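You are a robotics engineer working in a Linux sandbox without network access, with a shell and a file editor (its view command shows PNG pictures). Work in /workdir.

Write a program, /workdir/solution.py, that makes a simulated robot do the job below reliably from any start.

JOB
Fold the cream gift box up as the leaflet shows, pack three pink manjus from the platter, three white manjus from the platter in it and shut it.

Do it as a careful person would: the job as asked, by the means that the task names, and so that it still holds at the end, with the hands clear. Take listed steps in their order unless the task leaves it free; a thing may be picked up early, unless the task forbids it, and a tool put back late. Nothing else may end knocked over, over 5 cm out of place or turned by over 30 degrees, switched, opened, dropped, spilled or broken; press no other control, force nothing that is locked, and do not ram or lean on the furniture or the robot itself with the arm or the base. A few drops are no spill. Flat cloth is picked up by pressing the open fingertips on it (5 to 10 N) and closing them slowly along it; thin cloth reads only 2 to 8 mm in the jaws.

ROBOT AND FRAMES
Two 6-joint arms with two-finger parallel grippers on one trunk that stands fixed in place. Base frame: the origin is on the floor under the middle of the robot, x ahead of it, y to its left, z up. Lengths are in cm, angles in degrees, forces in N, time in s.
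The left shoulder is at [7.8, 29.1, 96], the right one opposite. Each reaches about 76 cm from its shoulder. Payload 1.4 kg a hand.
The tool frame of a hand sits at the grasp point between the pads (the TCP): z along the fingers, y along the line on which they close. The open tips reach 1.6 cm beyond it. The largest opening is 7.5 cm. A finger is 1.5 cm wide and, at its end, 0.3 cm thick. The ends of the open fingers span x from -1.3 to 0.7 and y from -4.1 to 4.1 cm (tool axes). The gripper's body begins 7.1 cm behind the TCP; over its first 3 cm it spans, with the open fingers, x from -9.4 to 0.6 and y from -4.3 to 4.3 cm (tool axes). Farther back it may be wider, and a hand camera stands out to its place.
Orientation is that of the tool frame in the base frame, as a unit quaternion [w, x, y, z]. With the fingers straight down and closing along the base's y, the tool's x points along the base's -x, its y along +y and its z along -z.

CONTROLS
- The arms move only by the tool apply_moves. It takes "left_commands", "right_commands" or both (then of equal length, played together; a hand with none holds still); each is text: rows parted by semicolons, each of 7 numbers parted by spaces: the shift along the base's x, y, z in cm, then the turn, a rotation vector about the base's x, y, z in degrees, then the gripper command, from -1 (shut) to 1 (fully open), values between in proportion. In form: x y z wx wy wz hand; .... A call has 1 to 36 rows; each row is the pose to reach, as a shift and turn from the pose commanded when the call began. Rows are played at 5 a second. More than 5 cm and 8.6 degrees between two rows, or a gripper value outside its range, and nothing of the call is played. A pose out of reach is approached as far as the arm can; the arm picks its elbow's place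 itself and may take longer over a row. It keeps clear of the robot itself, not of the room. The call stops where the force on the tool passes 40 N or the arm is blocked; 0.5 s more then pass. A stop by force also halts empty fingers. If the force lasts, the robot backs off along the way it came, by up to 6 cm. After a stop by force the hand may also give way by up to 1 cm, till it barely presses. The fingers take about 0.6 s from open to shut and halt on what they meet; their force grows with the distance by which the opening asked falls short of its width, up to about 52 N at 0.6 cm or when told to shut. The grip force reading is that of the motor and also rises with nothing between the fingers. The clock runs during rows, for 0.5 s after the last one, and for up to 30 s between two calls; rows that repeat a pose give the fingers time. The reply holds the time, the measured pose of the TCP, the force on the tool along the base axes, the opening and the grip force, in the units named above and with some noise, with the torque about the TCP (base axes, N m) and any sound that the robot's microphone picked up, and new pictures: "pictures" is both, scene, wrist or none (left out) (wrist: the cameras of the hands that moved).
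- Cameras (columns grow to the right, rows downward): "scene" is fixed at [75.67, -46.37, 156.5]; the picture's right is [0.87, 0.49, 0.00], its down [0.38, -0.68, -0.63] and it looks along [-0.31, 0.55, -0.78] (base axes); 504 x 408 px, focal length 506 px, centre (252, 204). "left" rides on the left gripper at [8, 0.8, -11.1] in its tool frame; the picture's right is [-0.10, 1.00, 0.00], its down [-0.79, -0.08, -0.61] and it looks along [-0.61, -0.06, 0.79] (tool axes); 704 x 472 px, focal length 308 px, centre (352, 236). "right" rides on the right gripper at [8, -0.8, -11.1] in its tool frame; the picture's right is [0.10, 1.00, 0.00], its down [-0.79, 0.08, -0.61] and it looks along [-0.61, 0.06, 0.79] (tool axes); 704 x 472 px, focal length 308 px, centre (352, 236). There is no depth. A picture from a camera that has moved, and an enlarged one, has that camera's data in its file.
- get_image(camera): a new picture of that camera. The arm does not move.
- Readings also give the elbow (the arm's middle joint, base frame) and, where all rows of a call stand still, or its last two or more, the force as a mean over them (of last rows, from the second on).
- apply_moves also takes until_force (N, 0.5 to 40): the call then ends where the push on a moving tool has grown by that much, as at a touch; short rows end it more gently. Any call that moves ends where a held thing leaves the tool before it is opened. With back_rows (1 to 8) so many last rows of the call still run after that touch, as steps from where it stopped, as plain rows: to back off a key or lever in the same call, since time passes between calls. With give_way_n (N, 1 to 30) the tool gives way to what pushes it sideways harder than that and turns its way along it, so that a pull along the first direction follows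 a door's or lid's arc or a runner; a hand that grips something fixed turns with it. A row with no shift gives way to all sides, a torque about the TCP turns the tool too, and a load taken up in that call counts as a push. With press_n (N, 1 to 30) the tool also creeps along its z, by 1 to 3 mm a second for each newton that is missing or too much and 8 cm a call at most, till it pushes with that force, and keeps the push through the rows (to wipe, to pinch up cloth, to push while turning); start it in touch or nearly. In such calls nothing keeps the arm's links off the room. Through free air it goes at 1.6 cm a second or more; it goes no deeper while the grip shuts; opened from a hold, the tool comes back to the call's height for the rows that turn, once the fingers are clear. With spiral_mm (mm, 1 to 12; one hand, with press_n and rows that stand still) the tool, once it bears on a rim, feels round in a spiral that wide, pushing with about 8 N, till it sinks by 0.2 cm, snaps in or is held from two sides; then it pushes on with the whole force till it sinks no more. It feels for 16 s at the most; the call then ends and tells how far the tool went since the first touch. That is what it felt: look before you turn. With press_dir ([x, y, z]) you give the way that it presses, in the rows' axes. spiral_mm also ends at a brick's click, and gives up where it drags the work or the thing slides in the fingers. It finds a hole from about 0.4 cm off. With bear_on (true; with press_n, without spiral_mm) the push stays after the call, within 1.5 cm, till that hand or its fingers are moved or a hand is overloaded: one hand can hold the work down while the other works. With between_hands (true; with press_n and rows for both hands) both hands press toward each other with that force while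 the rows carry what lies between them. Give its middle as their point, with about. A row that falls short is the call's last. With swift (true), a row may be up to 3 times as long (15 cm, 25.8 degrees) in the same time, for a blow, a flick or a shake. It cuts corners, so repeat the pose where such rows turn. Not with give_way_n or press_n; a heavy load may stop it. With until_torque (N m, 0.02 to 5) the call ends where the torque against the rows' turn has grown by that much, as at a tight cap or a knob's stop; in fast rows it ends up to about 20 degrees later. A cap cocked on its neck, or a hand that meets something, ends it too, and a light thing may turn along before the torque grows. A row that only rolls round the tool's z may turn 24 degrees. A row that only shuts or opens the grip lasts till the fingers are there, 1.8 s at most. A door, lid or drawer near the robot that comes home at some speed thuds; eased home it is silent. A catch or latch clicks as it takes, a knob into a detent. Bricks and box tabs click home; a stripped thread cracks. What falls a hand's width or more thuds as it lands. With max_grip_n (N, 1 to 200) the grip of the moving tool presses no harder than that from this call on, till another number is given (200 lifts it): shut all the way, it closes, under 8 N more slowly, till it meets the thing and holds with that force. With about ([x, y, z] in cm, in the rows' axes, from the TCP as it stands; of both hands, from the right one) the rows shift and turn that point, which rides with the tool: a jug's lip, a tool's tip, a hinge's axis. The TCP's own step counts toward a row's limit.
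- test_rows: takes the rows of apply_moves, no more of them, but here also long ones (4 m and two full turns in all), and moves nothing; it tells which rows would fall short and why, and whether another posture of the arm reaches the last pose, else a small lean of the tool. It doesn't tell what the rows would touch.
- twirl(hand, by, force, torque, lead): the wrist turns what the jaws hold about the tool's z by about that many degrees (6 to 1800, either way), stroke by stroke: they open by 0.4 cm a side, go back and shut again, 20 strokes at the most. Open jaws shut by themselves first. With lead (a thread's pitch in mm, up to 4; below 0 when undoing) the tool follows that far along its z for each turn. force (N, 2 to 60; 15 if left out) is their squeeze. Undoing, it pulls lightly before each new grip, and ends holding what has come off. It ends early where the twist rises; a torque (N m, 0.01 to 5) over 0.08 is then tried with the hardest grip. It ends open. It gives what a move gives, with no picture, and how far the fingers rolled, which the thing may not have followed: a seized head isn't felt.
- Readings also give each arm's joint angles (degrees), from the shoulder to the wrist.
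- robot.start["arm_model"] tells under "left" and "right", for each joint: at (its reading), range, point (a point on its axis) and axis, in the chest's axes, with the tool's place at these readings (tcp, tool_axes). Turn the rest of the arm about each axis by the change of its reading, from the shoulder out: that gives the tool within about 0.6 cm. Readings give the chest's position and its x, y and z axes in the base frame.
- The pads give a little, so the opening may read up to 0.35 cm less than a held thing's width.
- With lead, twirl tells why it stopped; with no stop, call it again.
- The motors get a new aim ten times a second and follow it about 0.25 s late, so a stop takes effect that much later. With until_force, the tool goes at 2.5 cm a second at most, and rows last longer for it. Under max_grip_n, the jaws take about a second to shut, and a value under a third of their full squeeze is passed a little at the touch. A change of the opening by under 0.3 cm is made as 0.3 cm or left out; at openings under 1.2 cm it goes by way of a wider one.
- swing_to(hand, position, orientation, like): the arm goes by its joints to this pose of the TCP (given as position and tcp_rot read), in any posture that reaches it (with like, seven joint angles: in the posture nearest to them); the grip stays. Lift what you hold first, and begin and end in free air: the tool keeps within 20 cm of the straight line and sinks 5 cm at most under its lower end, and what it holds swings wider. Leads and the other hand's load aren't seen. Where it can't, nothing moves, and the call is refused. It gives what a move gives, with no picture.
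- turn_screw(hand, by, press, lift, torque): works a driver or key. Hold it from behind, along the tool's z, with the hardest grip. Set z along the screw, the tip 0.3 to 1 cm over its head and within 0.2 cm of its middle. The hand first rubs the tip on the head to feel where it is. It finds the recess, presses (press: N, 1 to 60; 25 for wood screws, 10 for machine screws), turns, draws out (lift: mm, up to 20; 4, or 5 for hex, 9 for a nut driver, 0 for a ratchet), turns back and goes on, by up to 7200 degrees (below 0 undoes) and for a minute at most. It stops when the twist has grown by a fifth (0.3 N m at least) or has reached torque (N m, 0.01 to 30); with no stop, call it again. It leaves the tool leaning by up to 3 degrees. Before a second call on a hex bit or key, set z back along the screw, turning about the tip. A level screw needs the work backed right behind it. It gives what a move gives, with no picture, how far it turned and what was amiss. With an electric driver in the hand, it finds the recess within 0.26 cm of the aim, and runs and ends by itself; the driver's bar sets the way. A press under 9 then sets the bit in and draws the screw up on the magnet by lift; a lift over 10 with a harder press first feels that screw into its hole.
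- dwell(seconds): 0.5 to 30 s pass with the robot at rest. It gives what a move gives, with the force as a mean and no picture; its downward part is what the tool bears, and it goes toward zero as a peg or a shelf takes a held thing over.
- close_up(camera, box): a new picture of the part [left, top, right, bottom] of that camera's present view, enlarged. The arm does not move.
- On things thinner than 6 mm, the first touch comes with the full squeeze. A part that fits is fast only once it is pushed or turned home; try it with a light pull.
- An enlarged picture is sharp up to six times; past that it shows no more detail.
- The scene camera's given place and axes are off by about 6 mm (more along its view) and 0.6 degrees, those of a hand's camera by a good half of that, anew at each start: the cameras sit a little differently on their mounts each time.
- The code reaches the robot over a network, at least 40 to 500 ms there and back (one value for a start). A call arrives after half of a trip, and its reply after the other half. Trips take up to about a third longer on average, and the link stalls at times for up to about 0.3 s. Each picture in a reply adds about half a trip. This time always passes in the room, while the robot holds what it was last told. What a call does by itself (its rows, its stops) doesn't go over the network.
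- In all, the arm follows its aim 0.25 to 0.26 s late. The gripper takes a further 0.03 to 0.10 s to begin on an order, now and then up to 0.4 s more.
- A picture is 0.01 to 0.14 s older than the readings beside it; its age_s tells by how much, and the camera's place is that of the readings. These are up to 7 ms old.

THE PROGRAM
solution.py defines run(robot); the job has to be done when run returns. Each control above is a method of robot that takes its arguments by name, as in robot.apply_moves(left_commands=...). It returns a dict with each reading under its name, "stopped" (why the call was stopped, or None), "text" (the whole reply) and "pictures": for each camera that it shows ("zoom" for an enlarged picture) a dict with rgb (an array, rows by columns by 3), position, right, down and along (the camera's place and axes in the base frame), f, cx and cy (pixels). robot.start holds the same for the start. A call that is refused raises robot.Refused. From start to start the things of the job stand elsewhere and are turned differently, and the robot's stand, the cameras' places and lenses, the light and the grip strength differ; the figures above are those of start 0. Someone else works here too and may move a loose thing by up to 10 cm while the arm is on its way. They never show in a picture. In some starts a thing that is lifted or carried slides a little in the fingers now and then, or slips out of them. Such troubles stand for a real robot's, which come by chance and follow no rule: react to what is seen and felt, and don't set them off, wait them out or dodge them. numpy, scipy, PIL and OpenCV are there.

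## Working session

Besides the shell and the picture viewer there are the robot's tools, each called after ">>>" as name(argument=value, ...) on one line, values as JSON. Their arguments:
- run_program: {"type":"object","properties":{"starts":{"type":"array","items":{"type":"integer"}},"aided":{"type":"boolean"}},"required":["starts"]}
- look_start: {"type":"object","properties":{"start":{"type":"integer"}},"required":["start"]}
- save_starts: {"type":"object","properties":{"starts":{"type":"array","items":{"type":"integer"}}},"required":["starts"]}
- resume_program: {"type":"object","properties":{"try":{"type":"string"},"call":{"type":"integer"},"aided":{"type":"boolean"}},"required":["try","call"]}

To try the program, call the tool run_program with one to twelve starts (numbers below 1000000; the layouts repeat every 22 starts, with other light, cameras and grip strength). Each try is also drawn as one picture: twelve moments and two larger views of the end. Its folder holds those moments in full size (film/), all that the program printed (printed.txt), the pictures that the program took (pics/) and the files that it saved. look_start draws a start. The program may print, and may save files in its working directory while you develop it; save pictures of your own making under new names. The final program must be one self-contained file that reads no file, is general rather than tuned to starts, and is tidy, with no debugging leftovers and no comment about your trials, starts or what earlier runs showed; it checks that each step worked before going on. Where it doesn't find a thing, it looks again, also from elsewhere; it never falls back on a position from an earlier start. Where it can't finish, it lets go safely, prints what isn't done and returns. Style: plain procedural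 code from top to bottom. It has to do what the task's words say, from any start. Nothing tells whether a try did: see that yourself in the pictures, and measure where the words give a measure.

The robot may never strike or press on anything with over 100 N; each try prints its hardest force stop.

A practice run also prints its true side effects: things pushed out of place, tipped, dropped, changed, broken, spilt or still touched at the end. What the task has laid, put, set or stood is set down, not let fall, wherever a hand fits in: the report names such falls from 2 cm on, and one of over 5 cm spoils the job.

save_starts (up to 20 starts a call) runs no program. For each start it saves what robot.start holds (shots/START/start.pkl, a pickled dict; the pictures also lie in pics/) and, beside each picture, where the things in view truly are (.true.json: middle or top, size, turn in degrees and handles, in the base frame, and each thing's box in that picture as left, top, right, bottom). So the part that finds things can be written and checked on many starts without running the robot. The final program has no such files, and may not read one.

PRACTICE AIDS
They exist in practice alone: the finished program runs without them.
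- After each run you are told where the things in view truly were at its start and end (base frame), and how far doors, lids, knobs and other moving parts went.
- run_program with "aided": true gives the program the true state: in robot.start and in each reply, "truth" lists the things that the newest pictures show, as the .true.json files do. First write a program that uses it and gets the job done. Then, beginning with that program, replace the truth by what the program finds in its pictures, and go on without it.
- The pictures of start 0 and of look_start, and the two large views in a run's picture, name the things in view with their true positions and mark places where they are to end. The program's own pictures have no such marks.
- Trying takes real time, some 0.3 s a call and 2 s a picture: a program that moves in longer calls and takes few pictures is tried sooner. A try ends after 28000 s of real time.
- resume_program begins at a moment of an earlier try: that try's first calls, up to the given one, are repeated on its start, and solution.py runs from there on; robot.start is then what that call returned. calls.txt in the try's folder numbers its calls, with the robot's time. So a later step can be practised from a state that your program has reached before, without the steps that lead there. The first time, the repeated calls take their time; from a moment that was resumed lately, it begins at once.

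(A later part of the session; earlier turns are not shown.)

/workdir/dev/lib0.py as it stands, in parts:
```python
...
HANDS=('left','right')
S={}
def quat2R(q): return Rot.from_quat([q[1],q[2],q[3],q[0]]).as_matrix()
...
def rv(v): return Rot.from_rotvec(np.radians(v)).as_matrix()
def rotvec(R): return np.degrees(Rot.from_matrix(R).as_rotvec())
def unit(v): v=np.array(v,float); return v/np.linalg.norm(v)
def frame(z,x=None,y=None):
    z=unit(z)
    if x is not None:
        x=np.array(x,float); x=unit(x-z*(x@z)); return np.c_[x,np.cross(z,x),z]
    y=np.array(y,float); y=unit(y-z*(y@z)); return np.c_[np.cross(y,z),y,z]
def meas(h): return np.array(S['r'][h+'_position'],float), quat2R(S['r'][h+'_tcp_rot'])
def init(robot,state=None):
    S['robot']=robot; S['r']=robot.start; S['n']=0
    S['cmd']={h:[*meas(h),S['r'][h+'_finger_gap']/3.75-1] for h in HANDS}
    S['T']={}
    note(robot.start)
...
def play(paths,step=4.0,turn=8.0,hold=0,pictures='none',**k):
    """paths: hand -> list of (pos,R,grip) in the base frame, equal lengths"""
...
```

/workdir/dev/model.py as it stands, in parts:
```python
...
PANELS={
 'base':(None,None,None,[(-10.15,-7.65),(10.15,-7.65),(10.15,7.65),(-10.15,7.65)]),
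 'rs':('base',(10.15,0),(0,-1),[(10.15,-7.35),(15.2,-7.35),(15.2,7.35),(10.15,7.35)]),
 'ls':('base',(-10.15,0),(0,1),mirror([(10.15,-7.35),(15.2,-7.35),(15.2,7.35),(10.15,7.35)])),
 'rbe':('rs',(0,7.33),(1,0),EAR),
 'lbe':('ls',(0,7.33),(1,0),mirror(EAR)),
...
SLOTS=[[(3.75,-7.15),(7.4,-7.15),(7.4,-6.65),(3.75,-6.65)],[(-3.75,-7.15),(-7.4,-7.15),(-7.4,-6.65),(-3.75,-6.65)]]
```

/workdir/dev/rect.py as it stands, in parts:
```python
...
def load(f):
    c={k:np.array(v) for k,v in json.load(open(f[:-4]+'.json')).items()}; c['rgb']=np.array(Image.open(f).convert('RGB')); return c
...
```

View /workdir/view/a.png

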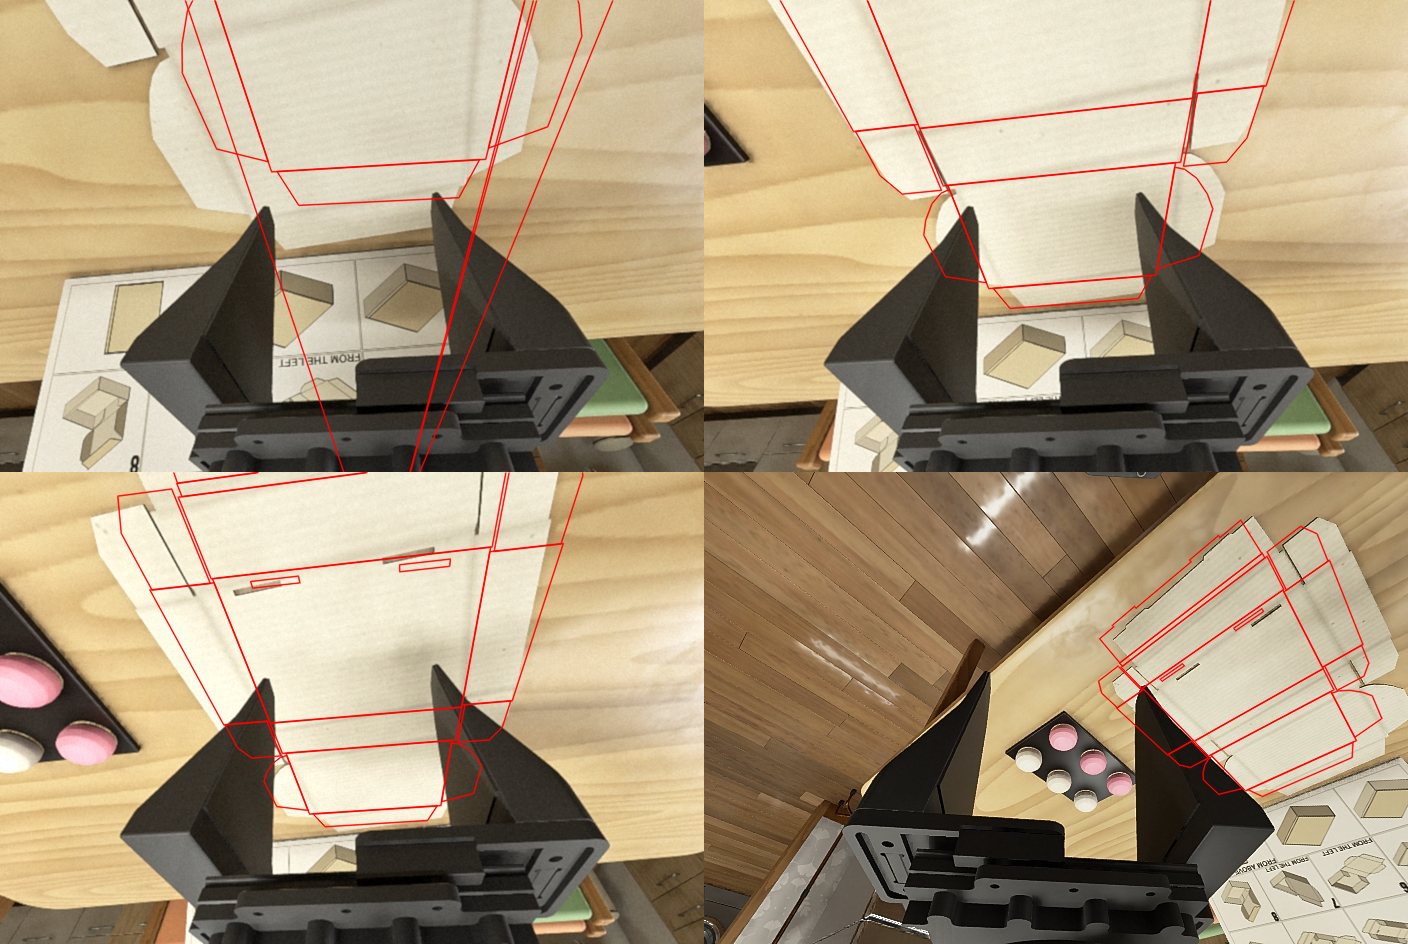

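```bash
cd /workdir; cat >> dev/lib0.py <<'E'
J=[0,1,3,4,5,6]
def rod(a,t):
    K=np.array([[0,-a[2],a[1]],[a[2],0,-a[0]],[-a[1],a[0],0]]); return np.eye(3)+np.sin(t)*K+(1-np.cos(t))*K@K
def fk(h,q,pts=False):
    m=S['AM'][h]; R=np.eye(3); t=np.zeros(3); P=[];A=[]
    for j,a in zip(J,q):
        ax=unit(m['axis'][j]); p=np.array(m['point'][j]); Q=rod(ax,np.radians(a-m['at'][j]))
        P.append(R@p+t+[0,0,96]);A.append(R@ax); t=t+R@(p-Q@p); R=R@Q
    T=R@np.array(m['tcp'])+t+[0,0,96]; O=R@np.array(m['tool_axes']).T
    return (T,O,np.array(P),np.array(A)) if pts else (T,O)
def joints(h): return np.array(S['r'][h+'_joint angles'])[J]
def ik(h,p,R,q0=None,it=60):
    m=S['AM'][h]; lo,hi=np.array([m['range'][j] for j in J]).T
    q=np.array([m['at'][j] for j in J]) if q0 is None else np.array(q0,float)
    for i in range(it):
        T,O,P,A=fk(h,q,True)
        e=np.r_[p-T,20*Rot.from_matrix(R@O.T).as_rotvec()]
        if np.abs(e).max()<0.01: break
        Jm=np.r_[np.cross(A,T-P).T,20*A.T]
        d=np.degrees(np.linalg.solve(Jm.T@Jm+1*np.eye(6),Jm.T@e)); d*=min(1,25/np.abs(d).max())
        q=np.clip(q+d,lo,hi)
    return q,np.abs(e).max(),np.minimum(q-lo,hi-q).min()
def jgo(h,p,R,g=None,**k):
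    q0=ik(h,*S['cmd'][h][:2],joints(h))[0]; q,e,m=ik(h,np.array(p,float),R,q0)
    if e>0.1: q,e,m=ik(h,np.array(p,float),R)
    if e>0.1: print('IK FAIL',h,p,q); return
    n=int(np.abs(q-q0).max()/5)+1
    return play({h:[(*fk(h,q0+(q-q0)*(i+1)/n),g) for i in range(n)]},**k)
E
sed -i "s/    S\['T'\]={}/    S['T']={}; S['AM']=robot.start.get('arm_model') or pickle.load(open('\/workdir\/shots\/0\/start.pkl','rb'))['arm_model']/" dev/lib0.py
cat > dev/e2.py <<'E'
def run(robot):
    init(robot)
    b=S['T']['box']; cc=np.array(b['centre']); B=rv([0,0,b['yaw']])
    rng=np.random.default_rng(1); log=[]
    park={'left':([25,42,90],frame([0,0,-1],x=[-1,0,0])),'right':([28,-38,92],frame([0,0,-1],x=[-1,0,0]))}
    for h,o in (('left','right'),('right','left')):
        jgo(o,*park[o]); n=0
        while n<22:
            z=unit([*rng.uniform(-0.9,0.9,2),-1]); a=rng.uniform(0,2*np.pi)
            R=frame(z,x=[np.cos(a),np.sin(a),0]); p=cc+B@[rng.uniform(-14,14),rng.uniform(-12,6),rng.uniform(7,13)]
            q,e,m=ik(h,p,R)
            if e>0.1 or m<8 or np.abs(q-joints(h)).max()>(70 if n else 120): continue
            cam=p+R@[8,0,-11.1]; al=R@[-0.61,0,0.79]+0.25*R@[0.79,0,0.61]
            if al[2]>-0.5 or cam[2]<84 or min(cam[0],(p+R@[-4,0,-15])[0])<24: continue
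            hit=B.T@(cam+al*(72-cam[2])/al[2]-cc)
            if abs(hit[0])>8 or not -10<hit[1]<10: continue
            r=jgo(h,p,R,1,hold=3,pictures='wrist'); n+=1
            log.append(dict(h=h,pic=r['pictures'][h],pose=meas(h),q=joints(h),cmd=S['cmd'][h],F=r[h+'_contact_force']))
    pickle.dump((log,b,S['AM']),open('log.pkl','wb'))
E
cat dev/lib0.py dev/e2.py > solution.py
cat > dev/edge.py <<'E'
import numpy as np,cv2
from scipy.spatial.transform import Rotation as Rot
from scipy.ndimage import map_coordinates
from model import *
def outline(step=0.5):
    polys=[np.array(v[3],float) for v in PANELS.values()]; P=[];N=[]
    def inside(p): return any(cv2.pointPolygonTest(q.astype(np.float32),(float(p[0]),float(p[1])),False)>=0 for q in polys)
    for k,q in enumerate(polys+[np.array(s) for s in SLOTS]):
        slot=k>=len(polys)
        area=np.sum(q[:,0]*np.roll(q[:,1],-1)-q[:,1]*np.roll(q[:,0],-1))
        for a,b in zip(q,np.roll(q,-1,0)):
            L=np.linalg.norm(b-a); t=(b-a)/L; n=np.array([t[1],-t[0]])*np.sign(area)*(-1 if slot else 1)
            m=int(L/step)
            for f in (np.arange(m)+0.5)/max(m,1):
                p=a+(b-a)*f
                if slot or not inside(p+0.1*n): P.append([*p,0]);N.append([*n,0])
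    return np.array(P),np.array(N)
OP,ON=outline()
def camR(c): return np.c_[c['right'],c['down'],c['along']]
def project(c,Rc,tc,P):
    d=(P-tc)@Rc; z=np.maximum(d[:,2],1); return np.c_[c['cx']+c['f']*d[:,0]/z,c['cy']+c['f']*d[:,1]/z],d[:,2]
def fit(c,Rc,tc,P=OP,N=ON,ranges=(30,20,12,8,5,3,3),prior=None):
    """Rc,tc: camera pose in the box frame"""
    B=cv2.GaussianBlur(c['rgb'][...,2].astype(np.float32),(0,0),0.8); H,W=B.shape
    dark=cv2.dilate(cv2.morphologyEx((c['rgb'].max(2)<95).astype(np.uint8),cv2.MORPH_OPEN,np.ones((9,9))),np.ones((7,7)))
    for r in ranges:
        u,z=project(c,Rc,tc,P); t=project(c,Rc,tc,P+0.1*np.cross([0,0,1],N))[0]-u
        n=np.c_[t[:,1],-t[:,0]]; n/=np.linalg.norm(n,axis=1)[:,None]+1e-9; n*=np.sign(((project(c,Rc,tc,P+0.1*N)[0]-u)*n).sum(1))[:,None]
        ok=(z>5)&(u[:,0]>2)&(u[:,0]<W-2)&(u[:,1]>2)&(u[:,1]<H-2)
        s=np.arange(-r-2,r+2.01,0.5); X=u[:,None]+s[None,:,None]*n[:,None]-0.5
        I=map_coordinates(B,[X[...,1],X[...,0]],order=1,mode='nearest'); D=map_coordinates(dark,[X[...,1],X[...,0]],order=0,mode='nearest')
        G=(I[:,:-4]-I[:,4:])*(D[:,2:-2]==0); s2=s[2:-2]
        k=np.argmax(np.minimum(G,25)*np.exp(-0.5*(s2/r)**2)+0.1*G,1).clip(1,len(s2)-2); i=np.arange(len(k))
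        for _ in range(3): k=(k+(G[i,k+1]>G[i,k]).astype(int)-(G[i,k-1]>G[i,k])).clip(1,len(s2)-2)
        g=G[i,k]; den=G[i,k-1]+G[i,k+1]-2*g; off=s2[k]+0.5*np.clip(0.5*(G[i,k-1]-G[i,k+1])/np.where(den<0,den,-1),-1,1)
        ok&=g>6; tgt=u+off[:,None]*n
        for it in range(4):
            def res(x): return ((project(c,Rot.from_rotvec(x[:3]).as_matrix()@Rc,tc+x[3:],P[ok])[0]-tgt[ok])*n[ok]).sum(1)
            e=res(np.zeros(6)); Jm=np.stack([(res(np.eye(6)[j]*1e-4)-e)/1e-4 for j in range(6)],1)
            w=1/(1+(e/max(0.6,r/4))**2)
            x=-np.linalg.solve(Jm.T@(w[:,None]*Jm)+np.diag([1,1,1,.01,.01,.01])*r*r*30,Jm.T@(w*e))
            Rc=Rot.from_rotvec(x[:3]).as_matrix()@Rc; tc=tc+x[3:]
    return Rc,tc,e,ok
E
```

```text
(no output)
```

>>> run_program(starts=[2,9], aided=true)

```text
start 2: the program ran to its end; ended at 184 s after 46 calls; force stops 0; side effects: none; picture: runs/009_start2/film.png
truly, at the start (base frame, cm): cream gift box middle [43.3, 12.2, 72.1], turned -40.0 degrees; pink manju middle [55.7, -13.6, 74.2], turned -45.0 degrees; cream gift box inside top [43.4, 12.4, 72.3], turned -40.0 degrees; pink manju middle [61.2, -8.1, 74.2], turned -45.0 degrees; pink manju middle [66.7, -2.6, 74.2], turned -45.0 degrees; white manju middle [72.3, -8.3, 74.2], turned -45.0 degrees; white manju middle [61.3, -19.3, 74.2], turned -45.0 degrees; white manju middle [66.8, -13.8, 74.2], turned -45.0 degrees; cream gift box left front ear middle [27.0, 12.5, 72.1], turned to -0.0 degrees (shut 90.0, open 0.0); cream gift box wall top middle [34.9, 2.2, 72.1], turned to -0.0 degrees (shut 90.0, open 0.0); cream gift box inner wall middle [33.1, 0.0, 72.1], turned to -0.0 degrees (shut 90.0, open 0.0); cream gift box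 front wall middle [36.8, 4.4, 72.1], turned to -0.0 degrees (shut 90.0, open 0.0); cream gift box left side middle [33.6, 20.4, 72.1], turned to 0.0 degrees (shut 90.0, open 0.0); cream gift box right front ear middle [46.5, -3.8, 72.1], turned to -0.0 degrees (shut 90.0, open 0.0); cream gift box left back ear middle [40.1, 28.2, 72.1], turned to 0.0 degrees (shut 90.0, open 0.0); cream gift box back wall middle [49.9, 20.1, 72.1], turned to -0.0 degrees (shut 90.0, open 0.0)
truly, at the end (base frame, cm): cream gift box middle [43.3, 12.2, 72.1], turned -40.0 degrees; pink manju middle [55.7, -13.6, 74.2], turned -45.0 degrees; cream gift box inside top [43.4, 12.4, 72.3], turned -40.0 degrees; pink manju middle [61.2, -8.1, 74.2], turned -45.0 degrees; pink manju middle [66.7, -2.6, 74.2], turned -45.0 degrees; white manju middle [72.3, -8.3, 74.2], turned -45.0 degrees; white manju middle [61.3, -19.3, 74.2], turned -45.0 degrees; white manju middle [66.8, -13.8, 74.2], turned -45.0 degrees; cream gift box right front ear middle [46.5, -3.8, 72.1], turned to -0.0 degrees (shut 90.0, open 0.0); cream gift box front wall middle [36.8, 4.4, 72.1], turned to -0.0 degrees (shut 90.0, open 0.0); cream gift box wall top middle [34.9, 2.2, 72.1], turned to -0.0 degrees (shut 90.0, open 0.0); cream gift box inner wall middle [33.1, 0.0, 72.1], turned to -0.0 degrees (shut 90.0, open 0.0); cream gift box right side middle [53.1, 4.1, 72.1], turned to 0.0 degrees (shut 90.0, open 0.0); cream gift box left front ear middle [27.0, 12.5, 72.1], turned to -0.0 degrees (shut 90.0, open 0.0); cream gift box right back ear middle [59.6, 11.9, 72.1], turned to 0.0 degrees (shut 90.0, open 0.0); cream gift box back wall middle [49.9, 20.1, 72.1], turned to -0.0 degrees (shut 90.0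, open 0.0)
truly, parts that move: cream gift box left front ear turns from 90 (shut) to 0 (open) degrees: -0 at the start, -0 to -0 on the way, -0 at the end; cream gift box wall top turns from 90 (shut) to 0 (open) degrees: -0 at the start, -0 to -0 on the way, -0 at the end; cream gift box inner wall turns from 90 (shut) to 0 (open) degrees: -0 at the start, -0 to -0 on the way, -0 at the end; cream gift box front wall turns from 90 (shut) to 0 (open) degrees: -0 at the start, -0 to -0 on the way, -0 at the end; cream gift box left side turns from 90 (shut) to 0 (open) degrees: 0 at the start, 0 to 0 on the way, 0 at the end; cream gift box right front ear turns from 90 (shut) to 0 (open) degrees: -0 at the start, -0 to -0 on the way, -0 at the end; cream gift box left back ear turns from 90 (shut) to 0 (open) degrees: 0 at the start, 0 to 0 on the way, 0 at the end; cream gift box back wall turns from 90 (shut) to 0 (open) degrees: -0 at the start, -0 to -0 on the way, -0 at the end

start 9: the program ran to its end; ended at 163 s after 46 calls; force stops 1, the hardest at 40 N; side effects: none; picture: runs/009_start9/film.png
truly, at the start (base frame, cm): cream gift box middle [37.3, 16.7, 72.1], turned -44.0 degrees; pink manju middle [48.6, -6.6, 74.2], turned -45.0 degrees; cream gift box inside top [37.4, 16.8, 72.3], turned -44.0 degrees; pink manju middle [59.6, 4.5, 74.2], turned -45.0 degrees; pink manju middle [54.1, -1.1, 74.2], turned -45.0 degrees; white manju middle [59.8, -6.7, 74.2], turned -45.0 degrees; white manju middle [65.3, -1.2, 74.2], turned -45.0 degrees; white manju middle [54.2, -12.2, 74.2], turned -45.0 degrees; cream gift box left front ear middle [21.0, 18.1, 72.1], turned to -0.0 degrees (shut 90.0, open 0.0); cream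 gift box front wall middle [30.2, 9.3, 72.1], turned to -0.0 degrees (shut 90.0, open 0.0); cream gift box left side middle [28.1, 25.5, 72.1], turned to 0.0 degrees (shut 90.0, open 0.0); cream gift box wall top middle [28.2, 7.2, 72.1], turned to -0.0 degrees (shut 90.0, open 0.0); cream gift box inner wall middle [26.2, 5.2, 72.1], turned to -0.0 degrees (shut 90.0, open 0.0); cream gift box left back ear middle [35.2, 32.8, 72.1], turned to 0.0 degrees (shut 90.0, open 0.0); cream gift box back wall middle [44.4, 24.0, 72.1], turned to -0.0 degrees (shut 90.0, open 0.0); cream gift box right front ear middle [39.3, 0.5, 72.1], turned to -0.0 degrees (shut 90.0, open 0.0)
truly, at the end (base frame, cm): cream gift box middle [37.4, 16.8, 72.2], turned -44.0 degrees; pink manju middle [48.6, -6.6, 74.2], turned -45.0 degrees; cream gift box inside top [37.5, 16.9, 72.3], turned -44.0 degrees; pink manju middle [59.6, 4.5, 74.2], turned -45.0 degrees; pink manju middle [54.1, -1.1, 74.2], turned -45.0 degrees; white manju middle [59.8, -6.7, 74.2], turned -45.0 degrees; white manju middle [65.3, -1.2, 74.2], turned -45.0 degrees; white manju middle [54.2, -12.2, 74.2], turned -45.0 degrees; cream gift box front wall middle [30.3, 9.4, 72.1], turned to -0.0 degrees (shut 90.0, open 0.0); cream gift box wall top middle [28.3, 7.3, 72.2], turned to 0.0 degrees (shut 90.0, open 0.0); cream gift box inner wall middle [26.3, 5.3, 72.2], turned to 0.0 degrees (shut 90.0, open 0.0); cream gift box right front ear middle [39.5, 0.6, 72.2], turned to 0.0 degrees (shut 90.0, open 0.0); cream gift box right side middle [46.6, 8.0, 72.2], turned to 0.0 degrees (shut 90.0, open 0.0); cream gift box left front ear middle [21.1, 18.2, 72.2], turned to 0.0 degrees (shut 90.0, open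 0.0); cream gift box left side middle [28.2, 25.6, 72.2], turned to -0.0 degrees (shut 90.0, open 0.0); cream gift box back wall middle [44.4, 24.2, 72.1], turned to 0.0 degrees (shut 90.0, open 0.0)
truly, parts that move: cream gift box left front ear turns from 90 (shut) to 0 (open) degrees: -0 at the start, -0 to -0 on the way, 0 at the end; cream gift box front wall turns from 90 (shut) to 0 (open) degrees: -0 at the start, -0 to -0 on the way, -0 at the end; cream gift box left side turns from 90 (shut) to 0 (open) degrees: 0 at the start, 0 to 0 on the way, -0 at the end; cream gift box wall top turns from 90 (shut) to 0 (open) degrees: -0 at the start, -0 to -0 on the way, 0 at the end; cream gift box inner wall turns from 90 (shut) to 0 (open) degrees: -0 at the start, -0 to -0 on the way, 0 at the end; cream gift box left back ear turns from 90 (shut) to 0 (open) degrees: 0 at the start, 0 to 0 on the way, 0 at the end; cream gift box back wall turns from 90 (shut) to 0 (open) degrees: -0 at the start, -0 to -0 on the way, 0 at the end; cream gift box right front ear turns from 90 (shut) to 0 (open) degrees: -0 at the start, -0 to -0 on the way, 0 at the end
   # 34 stops so far: 1, the hardest at 40 N
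   # 34 stopped in row 14 (right hand): the force on the tool passed its limit at 40 N (the readings are from after the stop); the commanded pose is now the measured one
STOP 34 stopped in row 14 (right hand): the force on the tool passed its limit at 40 N (the readings are from after the stop); the commanded pose is now the measured one
   # 35 stops so far: 1, the hardest at 40 N
   # 36 stops so far: 1, the hardest at 40 N
   # 37 stops so far: 1, the hardest at 40 N
   # 38 stops so far: 1, the hardest at 40 N
   # 39 stops so far: 1, the hardest at 40 N
   # 40 stops so far: 1, the hardest at 40 N
   # 41 stops so far: 2, the hardest at 40 N
   # 41 stopped in row 15 (right hand): the arm was blocked; the commanded pose is now the measured one
STOP 41 stopped in row 15 (right hand): the arm was blocked; the commanded pose is now the measured one
   # 42 stops so far: 2, the hardest at 40 N
   # 43 stops so far: 2, the hardest at 40 N
   # 44 stops so far: 2, the hardest at 40 N
   # 45 stops so far: 2, the hardest at 40 N
   # 46 stops so far: 2, the hardest at 40 N
```

```bash
cd /workdir/dev; cat > an1.py <<'E'
from edge import *
from lib0 import *
from PIL import Image
import sys,glob
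for d in sys.argv[1:]:
    log,b,AM=pickle.load(open(d+'/log.pkl','rb')); cc=np.array([*b['centre'][:2],72.3]); B=rv([0,0,b['yaw']]); ims=[]
    for L in log:
        c=L['pic']; R0=B.T@camR(c); t0=B.T@(c['position']-cc)
        Rc,tc,e,ok=fit(c,R0,t0,ranges=(40,30,20,20,12,8,5,3,3))
        p,R=L['pose']; dR=B@Rc@R0.T@B.T; pt=cc+B@tc+dR@(p-c['position'])
        L['true']=(pt,dR@R); L['good']=(np.abs(e)<1).mean(); L['cam']=(B@Rc,cc+B@tc)
        print(L['h'][0],L['q'].round(0),'dp',pt-p,'dR',rotvec(dR).round(1),'tool',(R.T@rotvec(dR)).round(1),'n',ok.sum(),round(L['good'],2))
        im=c['rgb'].copy()
        for u in project(c,Rc,tc,OP[ok])[0]: cv2.circle(im,(int(u[0]),int(u[1])),1,(255,0,0),-1)
        ims.append(cv2.resize(im,(352,236),interpolation=cv2.INTER_AREA)); del c['rgb']
    pickle.dump((log,b,AM),open(d+'/fit.pkl','wb'))
E
python3 an1.py ../runs/009_start2;  python3 an1.py ../runs/009_start9 >/dev/null
```

```text
l [ 37.  30.  95.  55. 112.  42.] dp [ 0.31  0.9  -0.25] dR [ 1.6  2.7 -4.8] tool [-0.5  1.   5.6] n 292 0.96
l [11. 59. 74. 60. 54. 99.] dp [-0.33 -0.04 -0.23] dR [-1.  -1.4 -4. ] tool [-1.1 -0.4  4.2] n 221 0.95
l [ 17.  11. 142.   8.  74.  93.] dp [-0.18  0.43 -0.81] dR [ 1.8 -0.3 -4.2] tool [-1.5 -0.3  4.3] n 235 0.96
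l [ 8. 37. 98. 55. 72. 86.] dp [-0.32  0.07 -0.26] dR [-0.6 -0.3 -4.7] tool [-1.1 -0.2  4.6] n 250 0.93
l [15. 41. 97. 29. 59. 27.] dp [ 0.35  0.4  -0.67] dR [ 0.4 -0.9 -4. ] tool [-0.4  1.4  3.8] n 139 0.95
l [ 23.   7. 153. -12.  87.  91.] dp [ 0.02  0.59 -0.99] dR [ 3.1  0.3 -4.1] tool [-1.7 -0.2  4.8] n 241 0.98
l [ 7. 41. 95. 54. 53. 54.] dp [-0.01  0.1  -0.41] dR [-1.1 -1.6 -3.7] tool [-0.5  0.7  4.1] n 208 0.94
l [ -0.  17. 133.  20.  63.  69.] dp [-0.23 -0.08 -0.62] dR [ 0.6 -0.9 -4.3] tool [-1.1  0.6  4.3] n 229 0.98
l [ 29.  33. 102.  28. 103.  13.] dp [ 0.48  0.78 -0.44] dR [ 2.   2.  -4.8] tool [0.2 1.6 5.3] n 188 0.96
l [ 12.  22. 120.  14.  92.  35.] dp [ 0.03  0.42 -0.68] dR [ 2.   1.2 -4.8] tool [-0.5  1.5  5.1] n 226 0.85
l [ 26.  55.  57.  76.  88. -18.] dp [ 0.72  0.49 -0.45] dR [-0.6  1.7 -4.7] tool [1.  1.2 4.8] n 200 0.94
l [ 2. 42. 95. 45. 54. 17.] dp [ 0.13 -0.06 -0.53] dR [-0.6 -1.6 -3.8] tool [0.1 1.  4. ] n 222 0.94
l [ 16.  24. 126.  22.  80.  73.] dp [-0.2   0.57 -0.55] dR [ 0.9  0.4 -4.6] tool [-1.4  0.3  4.5] n 171 0.98
l [ 28.  22. 128.  13. 115.  29.] dp [ 0.36  0.92 -0.39] dR [ 2.4  2.7 -4.5] tool [-0.2  1.4  5.6] n 267 0.91
l [  8.  29. 114.  19.  76.  45.] dp [-0.08  0.24 -0.65] dR [ 1.3  0.1 -4.5] tool [-0.9  1.   4.5] n 208 0.89
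l [ 14.  31. 108.  48.  66.  79.] dp [-0.09  0.38 -0.32] dR [-0.4 -0.6 -4.3] tool [-1.1 -0.1  4.2] n 225 0.89
l [ 40.  31.  96.  39. 121. 100.] dp [ 0.02  1.09 -0.74] dR [ 3.7  2.8 -4.2] tool [-1.6 -0.3  6. ] n 245 1.0
l [ 18.  25. 109.  37.  80.  82.] dp [-0.33  0.42 -0.68] dR [ 1.2  0.4 -4.8] tool [-1.6  0.   4.7] n 173 0.95
l [ 6. 56. 83. 66. 52. 40.] dp [ 0.03  0.07 -0.24] dR [-1.9 -1.8 -3.3] tool [-0.3  0.6  4.1] n 225 0.94
l [ 29.  35.  93.  62.  85. 101.] dp [-0.18  0.72 -0.35] dR [-0.   1.1 -4.7] tool [-1.3 -0.6  4.6] n 284 0.92
l [ 28.  57.  67.  74. 121.  37.] dp [ 0.33  0.7  -0.02] dR [ 0.1  3.8 -4.2] tool [-0.1  0.7  5.6] n 198 0.86
l [ 42.  29. 107.  38. 120.  51.] dp [ 0.43  1.22 -0.36] dR [ 3.1  2.8 -4.4] tool [-1.   1.   5.9] n 293 0.98
r [ 46.  31. 110.  19. 102.  95.] dp [-0.41 -0.29 -0.25] dR [-0.4  0.2 -3.4] tool [ 1.  -1.3  3. ] n 192 0.99
r [51. 51. 71. 49. 99. 69.] dp [-0.37 -0.69 -0.32] dR [-1.3 -0.4 -3.4] tool [ 1.8 -1.1  3.1] n 202 0.97
r [42. 44. 80. 43. 69. 18.] dp [-0.4  -1.05 -0.46] dR [-2.7  0.9 -2.9] tool [2.4 0.7 3.2] n 259 0.92
r [28. 73. 31. 67. 67. 35.] dp [-0.76 -0.56 -0.17] dR [-2.4  1.3 -2.7] tool [ 2.3 -0.1  3.1] n 232 0.91
r [ 56.  74.  28.  70. 107. 103.] dp [-0.3  -0.38 -0.64] dR [-0.8 -0.7 -3.3] tool [ 0.8 -1.7  2.9] n 207 0.9
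r [ 41.  52.  87.  20.  63. 110.] dp [-0.44 -0.21 -0.3 ] dR [-2.1  1.4 -2.8] tool [ 0.5 -1.8  3.2] n 192 0.92
r [52. 58. 60. 46. 99. 72.] dp [-0.42 -0.66 -0.52] dR [-1.1 -0.  -3.4] tool [ 1.8 -1.1  2.9] n 276 0.94
r [28. 58. 65. 44. 62. 44.] dp [-0.75 -0.51 -0.26] dR [-2.3  1.7 -2.7] tool [ 2.2 -0.4  3.2] n 238 0.92
r [34. 52. 69. 44. 56. 18.] dp [-0.37 -1.05 -0.52] dR [-3.   1.7 -2.8] tool [2.4 0.5 3.7] n 293 0.96
r [ 42.  42. 102.  -2.  80.  49.] dp [-0.48 -0.84 -0.74] dR [-1.2  1.7 -3.2] tool [ 2.3 -0.3  3. ] n 277 0.98
r [37. 45. 80. 42. 87. 94.] dp [-0.58 -0.03 -0.14] dR [-1.2  0.7 -3.3] tool [ 1.1 -1.3  3.1] n 180 0.97
r [27. 44. 88. 28. 62. 30.] dp [-0.75 -0.66 -0.38] dR [-2.1  2.  -2.7] tool [2.2 0.2 3.3] n 291 0.96
r [ 56.  25. 112.   9.  97.  -2.] dp [-0.01 -1.3  -0.55] dR [-1.   0.5 -3.5] tool [2.  1.5 2.7] n 344 0.98
r [ 48.  42.  92.  13.  74. -45.] dp [ 0.35 -1.21 -0.54] dR [-1.9  0.9 -3.3] tool [0.8 2.5 3. ] n 271 0.97
r [ 68.  60.  63.  38. 113. -52.] dp [ 0.67 -1.22 -0.02] dR [-0.5 -1.2 -3.4] tool [0.6 2.5 2.6] n 169 0.86
r [  37.   54.   72.   31.   74. -104.] dp [ 0.51 -0.84 -0.19] dR [-1.5  0.7 -3.4] tool [-1.1  1.9  3.1] n 318 0.9
r [ 67.  72.  36.  69. 133. -41.] dp [ 0.34 -0.86  0.34] dR [ 0.2 -2.4 -2.6] tool [1.1 2.2 2.5] n 274 0.92
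r [ 50.  63.  44.  74.  87. -73.] dp [ 0.59 -0.79 -0.07] dR [-2.3 -1.4 -3. ] tool [0.1 2.6 3.1] n 186 0.94
r [ 39.  32. 101.  27.  72. -98.] dp [ 0.56 -0.83 -0.11] dR [-1.8  0.4 -3.3] tool [-0.9  2.1  3. ] n 317 0.93
r [ 60.  38. 124. -32. 102. -94.] dp [ 0.61 -1.06  0.05] dR [-0.   0.4 -3. ] tool [-0.8  2.   2.1] n 192 0.95
r [ 58.  38. 110.   6. 107. -96.] dp [ 0.47 -0.68  0.27] dR [-0.3 -0.9 -3. ] tool [-0.7  2.   2.2] n 247 0.91
r [ 33.  37.  98.  24.  61. -80.] dp [ 0.41 -0.96 -0.37] dR [-2.3  1.2 -3.1] tool [-0.3  2.3  3.3] n 322 0.94
```

```bash
cd /workdir/dev; cat > an2.py <<'E'
from lib0 import *
from scipy.optimize import least_squares
import sys
np.set_printoptions(precision=2, suppress=True, linewidth=200)
def gtorque(T,O,P,A):
    com=[(P[1]+P[2])/2,(P[2]+P[3])/2,P[3],P[4],P[5]+O[:,2]*4]; m=[1.4,1.0,0.45,0.4,0.9]; first=[1,2,3,4,5]
    return np.array([sum(mm*9.81*np.cross((c-P[j])/100,[0,0,-1])@A[j] for c,mm,f in zip(com,m,first) if f>=j) for j in range(6)])
for d in sys.argv[1:]:
    log,b,AM=pickle.load(open(d+'/fit.pkl','rb')); S['AM']=AM
    for h in HANDS:
        L=[l for l in log if l['h']==h and l['good']>0.8]
        rows=[];ys=[]
        for i,l in enumerate(L):
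            T,O,P,A=fk(h,l['q'],True); p,R=l['pose']; pt,Rt=l['true']; tau=gtorque(T,O,P,A)
            Jm=np.r_[np.cross(A,T-P).T*np.pi/180,A.T]
            sk=lambda v: np.array([[0,-v[2],v[1]],[v[2],0,-v[0]],[-v[1],v[0],0]])
            camp=R@[8,0,-11.1]
            cols={'off':Jm,'sag':Jm[:,1:5]*tau[1:5],'camt':np.r_[R,np.zeros((3,3))],'camr':np.r_[sk(camp)@R*np.pi/180,R],
              'baset':np.r_[np.eye(3),np.zeros((3,3))],'baser':np.r_[-sk(T-[40,15,72])*np.pi/180,np.eye(3)],
              'lash':Jm[:,1:5]*np.tanh(tau[1:5]/0.1),'scale':Jm*(l['q']-[30,40,90,40,90,0])/60,
              'dir':Jm*(np.sign(l['q']-L[i-1]['q']) if i else 0), 'cmd':Jm*(ik(h,*l['cmd'][:2],l['q'])[0]-l['q']),
              'sin':np.c_[Jm*np.sin(np.radians(l['q'])),Jm*np.cos(np.radians(l['q']))]}
            rows.append(cols); ys.append(np.r_[pt-p,rotvec(Rt@R.T)])
        print(d,h,len(L),'fk vs reading',np.std([fk(h,l['q'])[0]-l['pose'][0] for l in L],0))
        W=np.array([1,1,1,.3,.3,.3])
        for use in (['off'],['off','camt','camr','baset','baser'],['off','camt','camr','baset','baser','sag'],['off','camt','camr','baset','baser','lash'],['off','camt','camr','baset','baser','sag','lash'],['off','camt','camr','baset','baser','sag','scale'],['off','camt','camr','baset','baser','sag','dir'],['off','camt','camr','baset','baser','sag','cmd']):
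            X=np.vstack([np.hstack([r[k] for k in use])*W[:,None] for r in rows]); y=np.concatenate([v*W for v in ys])
            reg=np.concatenate([np.full(rows[0][k].shape[1],{'off':0.01,'camt':0.2,'camr':0.2,'baset':0.3,'baser':0.3}.get(k,0.05)) for k in use])
            x=np.linalg.solve(X.T@X+np.diag(reg**2),X.T@y); e=(y-X@x).reshape(-1,6)/W
            i=0;s=''
            for k in use: n=rows[0][k].shape[1]; s+=f' {k}{x[i:i+n]}' if (len(use)==6 and use[-1]=='sag') or k in (use[-1],'sag') else ''; i+=n
            print('  rms',e.std(0),s)
E
python3 an2.py ../runs/009_start2 ../runs/009_start9
```

```text
../runs/009_start2 left 22 fk vs reading [0.02 0.02 0.03]
  rms [0.17 0.35 0.14 0.32 0.24 0.18]  off[-0.46  1.62 -1.52  1.36 -0.04 -5.36]
  rms [0.09 0.09 0.04 0.13 0.22 0.11]  baser[ 0.09  0.01 -0.18]
  rms [0.08 0.08 0.03 0.12 0.11 0.11]  off[-0.15 -0.75  0.64  1.01 -0.33 -4.91] camt[-0.14  0.09  0.48] camr[ 0.26 -0.39 -0.01] baset[ 1.02 -0.15  0.1 ] baser[ 0.01 -0.08 -0.18] sag[0.04 0.09 0.54 0.32]
  rms [0.08 0.09 0.04 0.1  0.12 0.11]  lash[-0.    0.03  0.22  0.09]
  rms [0.07 0.08 0.03 0.09 0.1  0.1 ]  sag[ 0.05  0.05  0.34 -0.49] lash[-0.03  0.03  0.12  0.26]
  rms [0.07 0.07 0.03 0.11 0.1  0.13]  sag[0.01 0.14 0.17 0.42] scale[-0.92 -0.1  -0.04 -0.32  0.11 -0.01]
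  rms [0.04 0.03 0.02 0.11 0.11 0.09]  sag[0.03 0.09 0.48 0.09] dir[-0.18 -0.03  0.02 -0.03 -0.03 -0.02]
  rms [0.06 0.06 0.02 0.11 0.1  0.07]  sag[0.04 0.07 0.5  0.23] cmd[-0.64 -0.06  0.03 -0.02 -0.03 -0.09]
../runs/009_start2 right 22 fk vs reading [0.02 0.03 0.03]
  rms [0.56 0.32 0.24 0.31 0.39 0.23]  off[-0.07 -0.25  0.73  0.74  1.84  2.51]
  rms [0.08 0.09 0.06 0.13 0.1  0.14]  baser[-0.47 -0.67  0.15]
  rms [0.07 0.08 0.05 0.09 0.11 0.14]  off[-0.12 -0.8   0.43  0.33  1.14  3.1 ] camt[ 0.5  -0.39 -0.14] camr[0.31 0.39 0.09] baset[0.2  0.01 0.04] baser[-0.35 -0.71  0.15] sag[0.07 0.01 0.55 0.2 ]
  rms [0.08 0.09 0.06 0.14 0.09 0.14]  lash[ 0.02  0.02  0.94 -0.03]
  rms [0.07 0.08 0.05 0.1  0.12 0.14]  sag[0.07 0.01 0.54 0.73] lash[-0.03  0.02  0.19 -0.15]
  rms [0.07 0.07 0.05 0.07 0.1  0.12]  sag[-0.01  0.12  0.38 -0.17] scale[-0.66  0.17  0.01 -0.01 -0.3   0.08]
  rms [0.03 0.04 0.04 0.07 0.11 0.08]  sag[0.05 0.01 0.41 0.09] dir[-0.15 -0.04 -0.01 -0.03 -0.07 -0.  ]
  rms [0.04 0.04 0.03 0.08 0.12 0.09]  sag[ 0.05  0.02  0.49 -0.22] cmd[-0.65 -0.04  0.04  0.04 -0.33  0.07]
../runs/009_start9 left 22 fk vs reading [0.02 0.02 0.02]
  rms [0.16 0.16 0.18 0.25 0.33 0.25]  off[ 0.15 -0.77  1.03 -1.83  0.11 -1.4 ]
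  rms [0.08 0.07 0.05 0.17 0.2  0.22]  baser[ 0.28 -0.37 -0.  ]
  rms [0.06 0.07 0.04 0.12 0.16 0.17]  off[ 0.04 -1.17  0.82 -1.49 -0.43 -1.45] camt[-0.08  0.18 -0.18] camr[-0.13  0.47 -0.03] baset[-0.02  0.01  0.16] baser[ 0.06 -0.62  0.  ] sag[ 0.09 -0.03  0.65  0.9 ]
  rms [0.08 0.06 0.04 0.1  0.12 0.18]  lash[0.01 0.03 0.2  0.21]
  rms [0.07 0.06 0.04 0.1  0.13 0.17]  sag[ 0.09 -0.06  0.47  0.11] lash[-0.04  0.03  0.12  0.22]
  rms [0.06 0.05 0.04 0.12 0.14 0.13]  sag[0.02 0.02 0.2  0.78] scale[-0.57  0.01 -0.42 -0.64  0.12  0.02]
  rms [0.05 0.04 0.03 0.12 0.12 0.09]  sag[0.08 0.03 0.55 0.5 ] dir[-0.14 -0.1  -0.06 -0.05 -0.05 -0.04]
  rms [0.06 0.06 0.03 0.12 0.14 0.11]  sag[ 0.08 -0.01  0.6   0.6 ] cmd[-0.58 -0.08 -0.04 -0.03 -0.04 -0.25]
../runs/009_start9 right 8 fk vs reading [0.03 0.02 0.02]
  rms [0.3  0.51 0.28 0.7  0.61 0.24]  off[-2.82  5.54 -8.17 10.07 -1.66 -1.41]
  rms [0.28 0.26 0.26 0.34 0.59 0.19]  baser[-0.27 -0.37  0.8 ]
  rms [0.28 0.14 0.21 0.25 0.44 0.12]  off[ -2.05   2.69 -13.68   6.8   -0.85   0.03] camt[-0.52  0.1   0.4 ] camr[ 0.13  0.84 -0.02] baset[0.93 0.04 0.05] baser[0.04 0.26 0.7 ] sag[-0.08  2.07  0.27  0.55]
  rms [0.28 0.25 0.27 0.37 0.56 0.2 ]  lash[ 0.12 -0.14  0.49  1.03]
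  rms [0.27 0.14 0.21 0.23 0.33 0.12]  sag[-0.07  2.17  0.61  0.09] lash[ 0.09 -0.55 -0.97  1.2 ]
  rms [0.27 0.13 0.21 0.25 0.4  0.16]  sag[-0.25  2.22 -0.34  0.75] scale[-1.48  0.45 -0.44 -0.77 -0.03 -0.15]
  rms [0.21 0.13 0.15 0.18 0.3  0.17]  sag[-0.31  2.52  0.01  0.2 ] dir[-0.05  0.06 -0.7  -0.57  0.1  -0.18]
  rms [0.27 0.13 0.2  0.21 0.49 0.13]  sag[-0.14  2.1   0.25  0.32] cmd[-0.17  0.08  0.08 -0.11  0.03  0.06]
```

```bash
cd /workdir
cd dev; python3 - <<'E'
from lib0 import *
for d in ('../runs/009_start2','../runs/009_start9'):
    log,b,AM=pickle.load(open(d+'/fit.pkl','rb')); S['AM']=AM
    for h in HANDS:
        L=[l for l in log if l['h']==h][:22 if (h=='left' or '2' in d[-1]) else 9]
        E=np.array([ik(h,*l['cmd'][:2],l['q'])[0]-ik(h,*l['pose'],l['q'])[0] for l in L])[1:]; V=np.diff([l['q'] for l in L],axis=0)
        print(d,h)
        for j in range(6):
            m=np.abs(V[:,j])>4
            print('  j',j+1,'pos',E[m&(V[:,j]>0),j].mean().round(2),E[m&(V[:,j]>0),j].std().round(2),'neg',E[m&(V[:,j]<0),j].mean().round(2),E[m&(V[:,j]<0),j].std().round(2))
from PIL import Image
W=Image.new('RGB',(1600,640))
for i,k in enumerate([0,1,3,5,8]):
  s=pickle.load(open(f'../shots/{k}/start.pkl','rb'))
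  for j,h in enumerate(HANDS):
    im=Image.fromarray(s['pictures'][h]['rgb'])
    p,R=np.array(s[h+'_position']),quat2R(s[h+'_tcp_rot']); c=s['pictures'][h]
    if i==0: print(h,R.T@(c['position']-p),R.T@c['right'],R.T@c['down'],R.T@c['along'])
    for m,sg in enumerate((-1,1)):
        d=p+R@[0.6,3.86*sg,1.6]-c['position']; u=c['cx']+c['f']*(d@c['right'])/(d@c['along']); v=c['cy']+c['f']*(d@c['down'])/(d@c['along'])
        if i==0: print(u,v)
        W.paste(im.crop((round(u)-20,round(v)-20,round(u)+20,round(v)+60)).resize((160,320),Image.NEAREST),(i*320+m*160,j*320))
W.save('../view/a.png')
E
```

```text
../runs/009_start2 left
  j 1 pos 0.2 0.1 neg -0.19 0.08
  j 2 pos 0.8 0.13 neg -0.66 0.17
  j 3 pos 0.31 0.19 neg -0.55 0.29
  j 4 pos 0.34 0.27 neg -0.19 0.18
  j 5 pos 0.48 0.13 neg -0.51 0.14
  j 6 pos 0.23 0.15 neg -0.38 0.18
../runs/009_start2 right
  j 1 pos 0.21 0.07 neg -0.18 0.06
  j 2 pos 0.69 0.2 neg -0.94 0.16
  j 3 pos 0.3 0.47 neg -0.41 0.26
  j 4 pos 0.29 0.26 neg -0.5 0.26
  j 5 pos 0.34 0.11 neg -0.4 0.14
  j 6 pos 0.18 0.07 neg -0.27 0.08
../runs/009_start9 left
  j 1 pos 0.01 0.2 neg -0.19 0.08
  j 2 pos 0.35 0.32 neg -0.62 0.2
  j 3 pos 0.18 0.25 neg -0.12 0.56
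  j 4 pos 0.16 0.31 neg -0.21 0.26
  j 5 pos 0.39 0.16 neg -0.41 0.09
  j 6 pos 0.39 0.13 neg -0.49 0.23
../runs/009_start9 right
  j 1 pos 0.18 0.02 neg -0.14 0.04
  j 2 pos 0.83 0.03 neg -0.98 0.27
  j 3 pos 0.59 0.25 neg -0.45 0.24
  j 4 pos 0.28 0.06 neg -0.48 0.33
  j 5 pos 0.36 0.16 neg -0.47 0.14
  j 6 pos 0.32 0.15 neg -0.36 0.12
left [  8.13   0.81 -11.02] [-0.1  1.  -0. ] [-0.79 -0.08 -0.61] [-0.61 -0.06  0.79]
270.51836987274635 205.4328883940183
432.6857074185723 191.45154308975415
right [  8.06  -0.89 -11.15] [ 0.09  1.   -0.  ] [-0.79  0.07 -0.61] [-0.61  0.06  0.79]
273.75806568296343 189.9155363827985
435.1684201738604 203.27734015566
```

View /workdir/view/a.png

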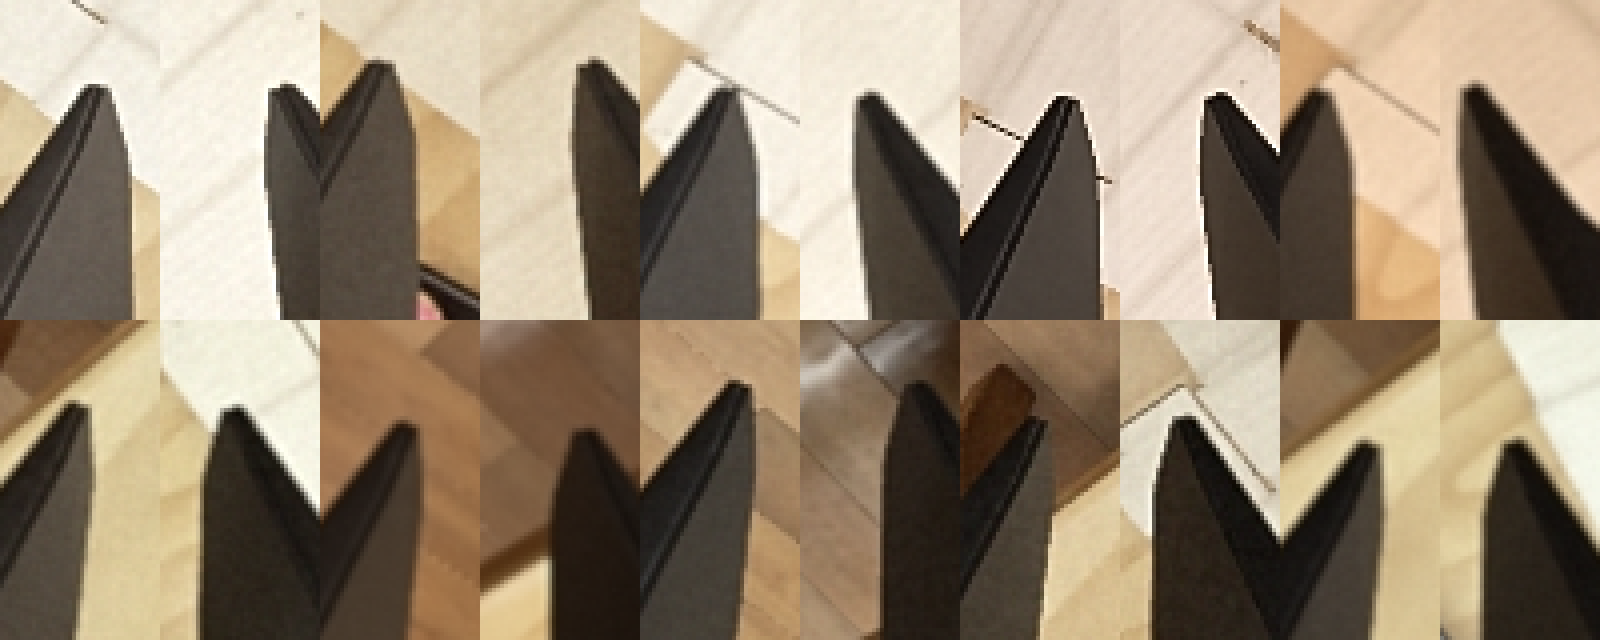

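```bash
cd /workdir/dev; cat > an3.py <<'E'
from lib0 import *
import cv2
from scipy.ndimage import map_coordinates
def apex(gray,u,v):
    x0,y0=int(u)-22,int(v)-20; g=cv2.GaussianBlur(gray,(0,0),0.7)[y0:y0+50,x0:x0+44]
    lo,hi=np.percentile(g[35:],10),np.median(g[:8])
    if hi<140: return None
    m=np.clip((hi-g)/(hi-lo),0,1)
    n,lab=cv2.connectedComponents(cv2.morphologyEx((m>0.5).astype(np.uint8),cv2.MORPH_OPEN,np.ones((3,3))))
    k=np.bincount(lab[-1][lab[-1]>0]).argmax(); ys,xs=np.nonzero(lab==k); top=ys.min()
    col=xs[ys<=top+2].mean(); prof=map_coordinates(m,[np.arange(top-3,top+3),np.full(6,col)],order=1)
    return np.array([x0+col+0.5,y0+top+3-(prof/prof[-1]).clip(0,1).sum()])
for h in HANDS:
    out=[]
    for k in range(22):
        s=pickle.load(open(f'../shots/{k}/start.pkl','rb')); c=s['pictures'][h]; p,R=np.array(s[h+'_position']),quat2R(s[h+'_tcp_rot']); row=[]
        for sg in (-1,1):
            d=p+R@[0.6,3.86*sg,1.6]-c['position']; u=c['cx']+c['f']*(d@c['right'])/(d@c['along']); v=c['cy']+c['f']*(d@c['down'])/(d@c['along'])
            a=apex(c['rgb'][...,0].astype(np.float32),u,v); row+=list(a-[u,v]) if a is not None else [np.nan]*2
        out.append(row+list(R.T@(c['position']-p)))
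    out=np.array(out); print(h,np.nanmean(out,0),np.nanstd(out,0),np.isfinite(out).sum(0))
    print(np.nanstd(out[:,0]-out[:,2]),np.nanstd(out[:,1]-out[:,3]))
E
python3 an3.py
```

```text
left [ -2.27   1.06   2.89   1.     8.03   0.79 -11.04] [7.61 4.62 7.12 4.57 0.05 0.07 0.02] [22 22 22 22 22 22 22]
6.489764212824333 0.7987954771818171
right [ -1.65  -0.69   2.5    4.26   8.05  -0.76 -11.12] [4.7  5.47 4.87 5.97 0.08 0.07 0.02] [14 14 11 11 22 22 22]
3.592361766556167 5.742326188783643
```

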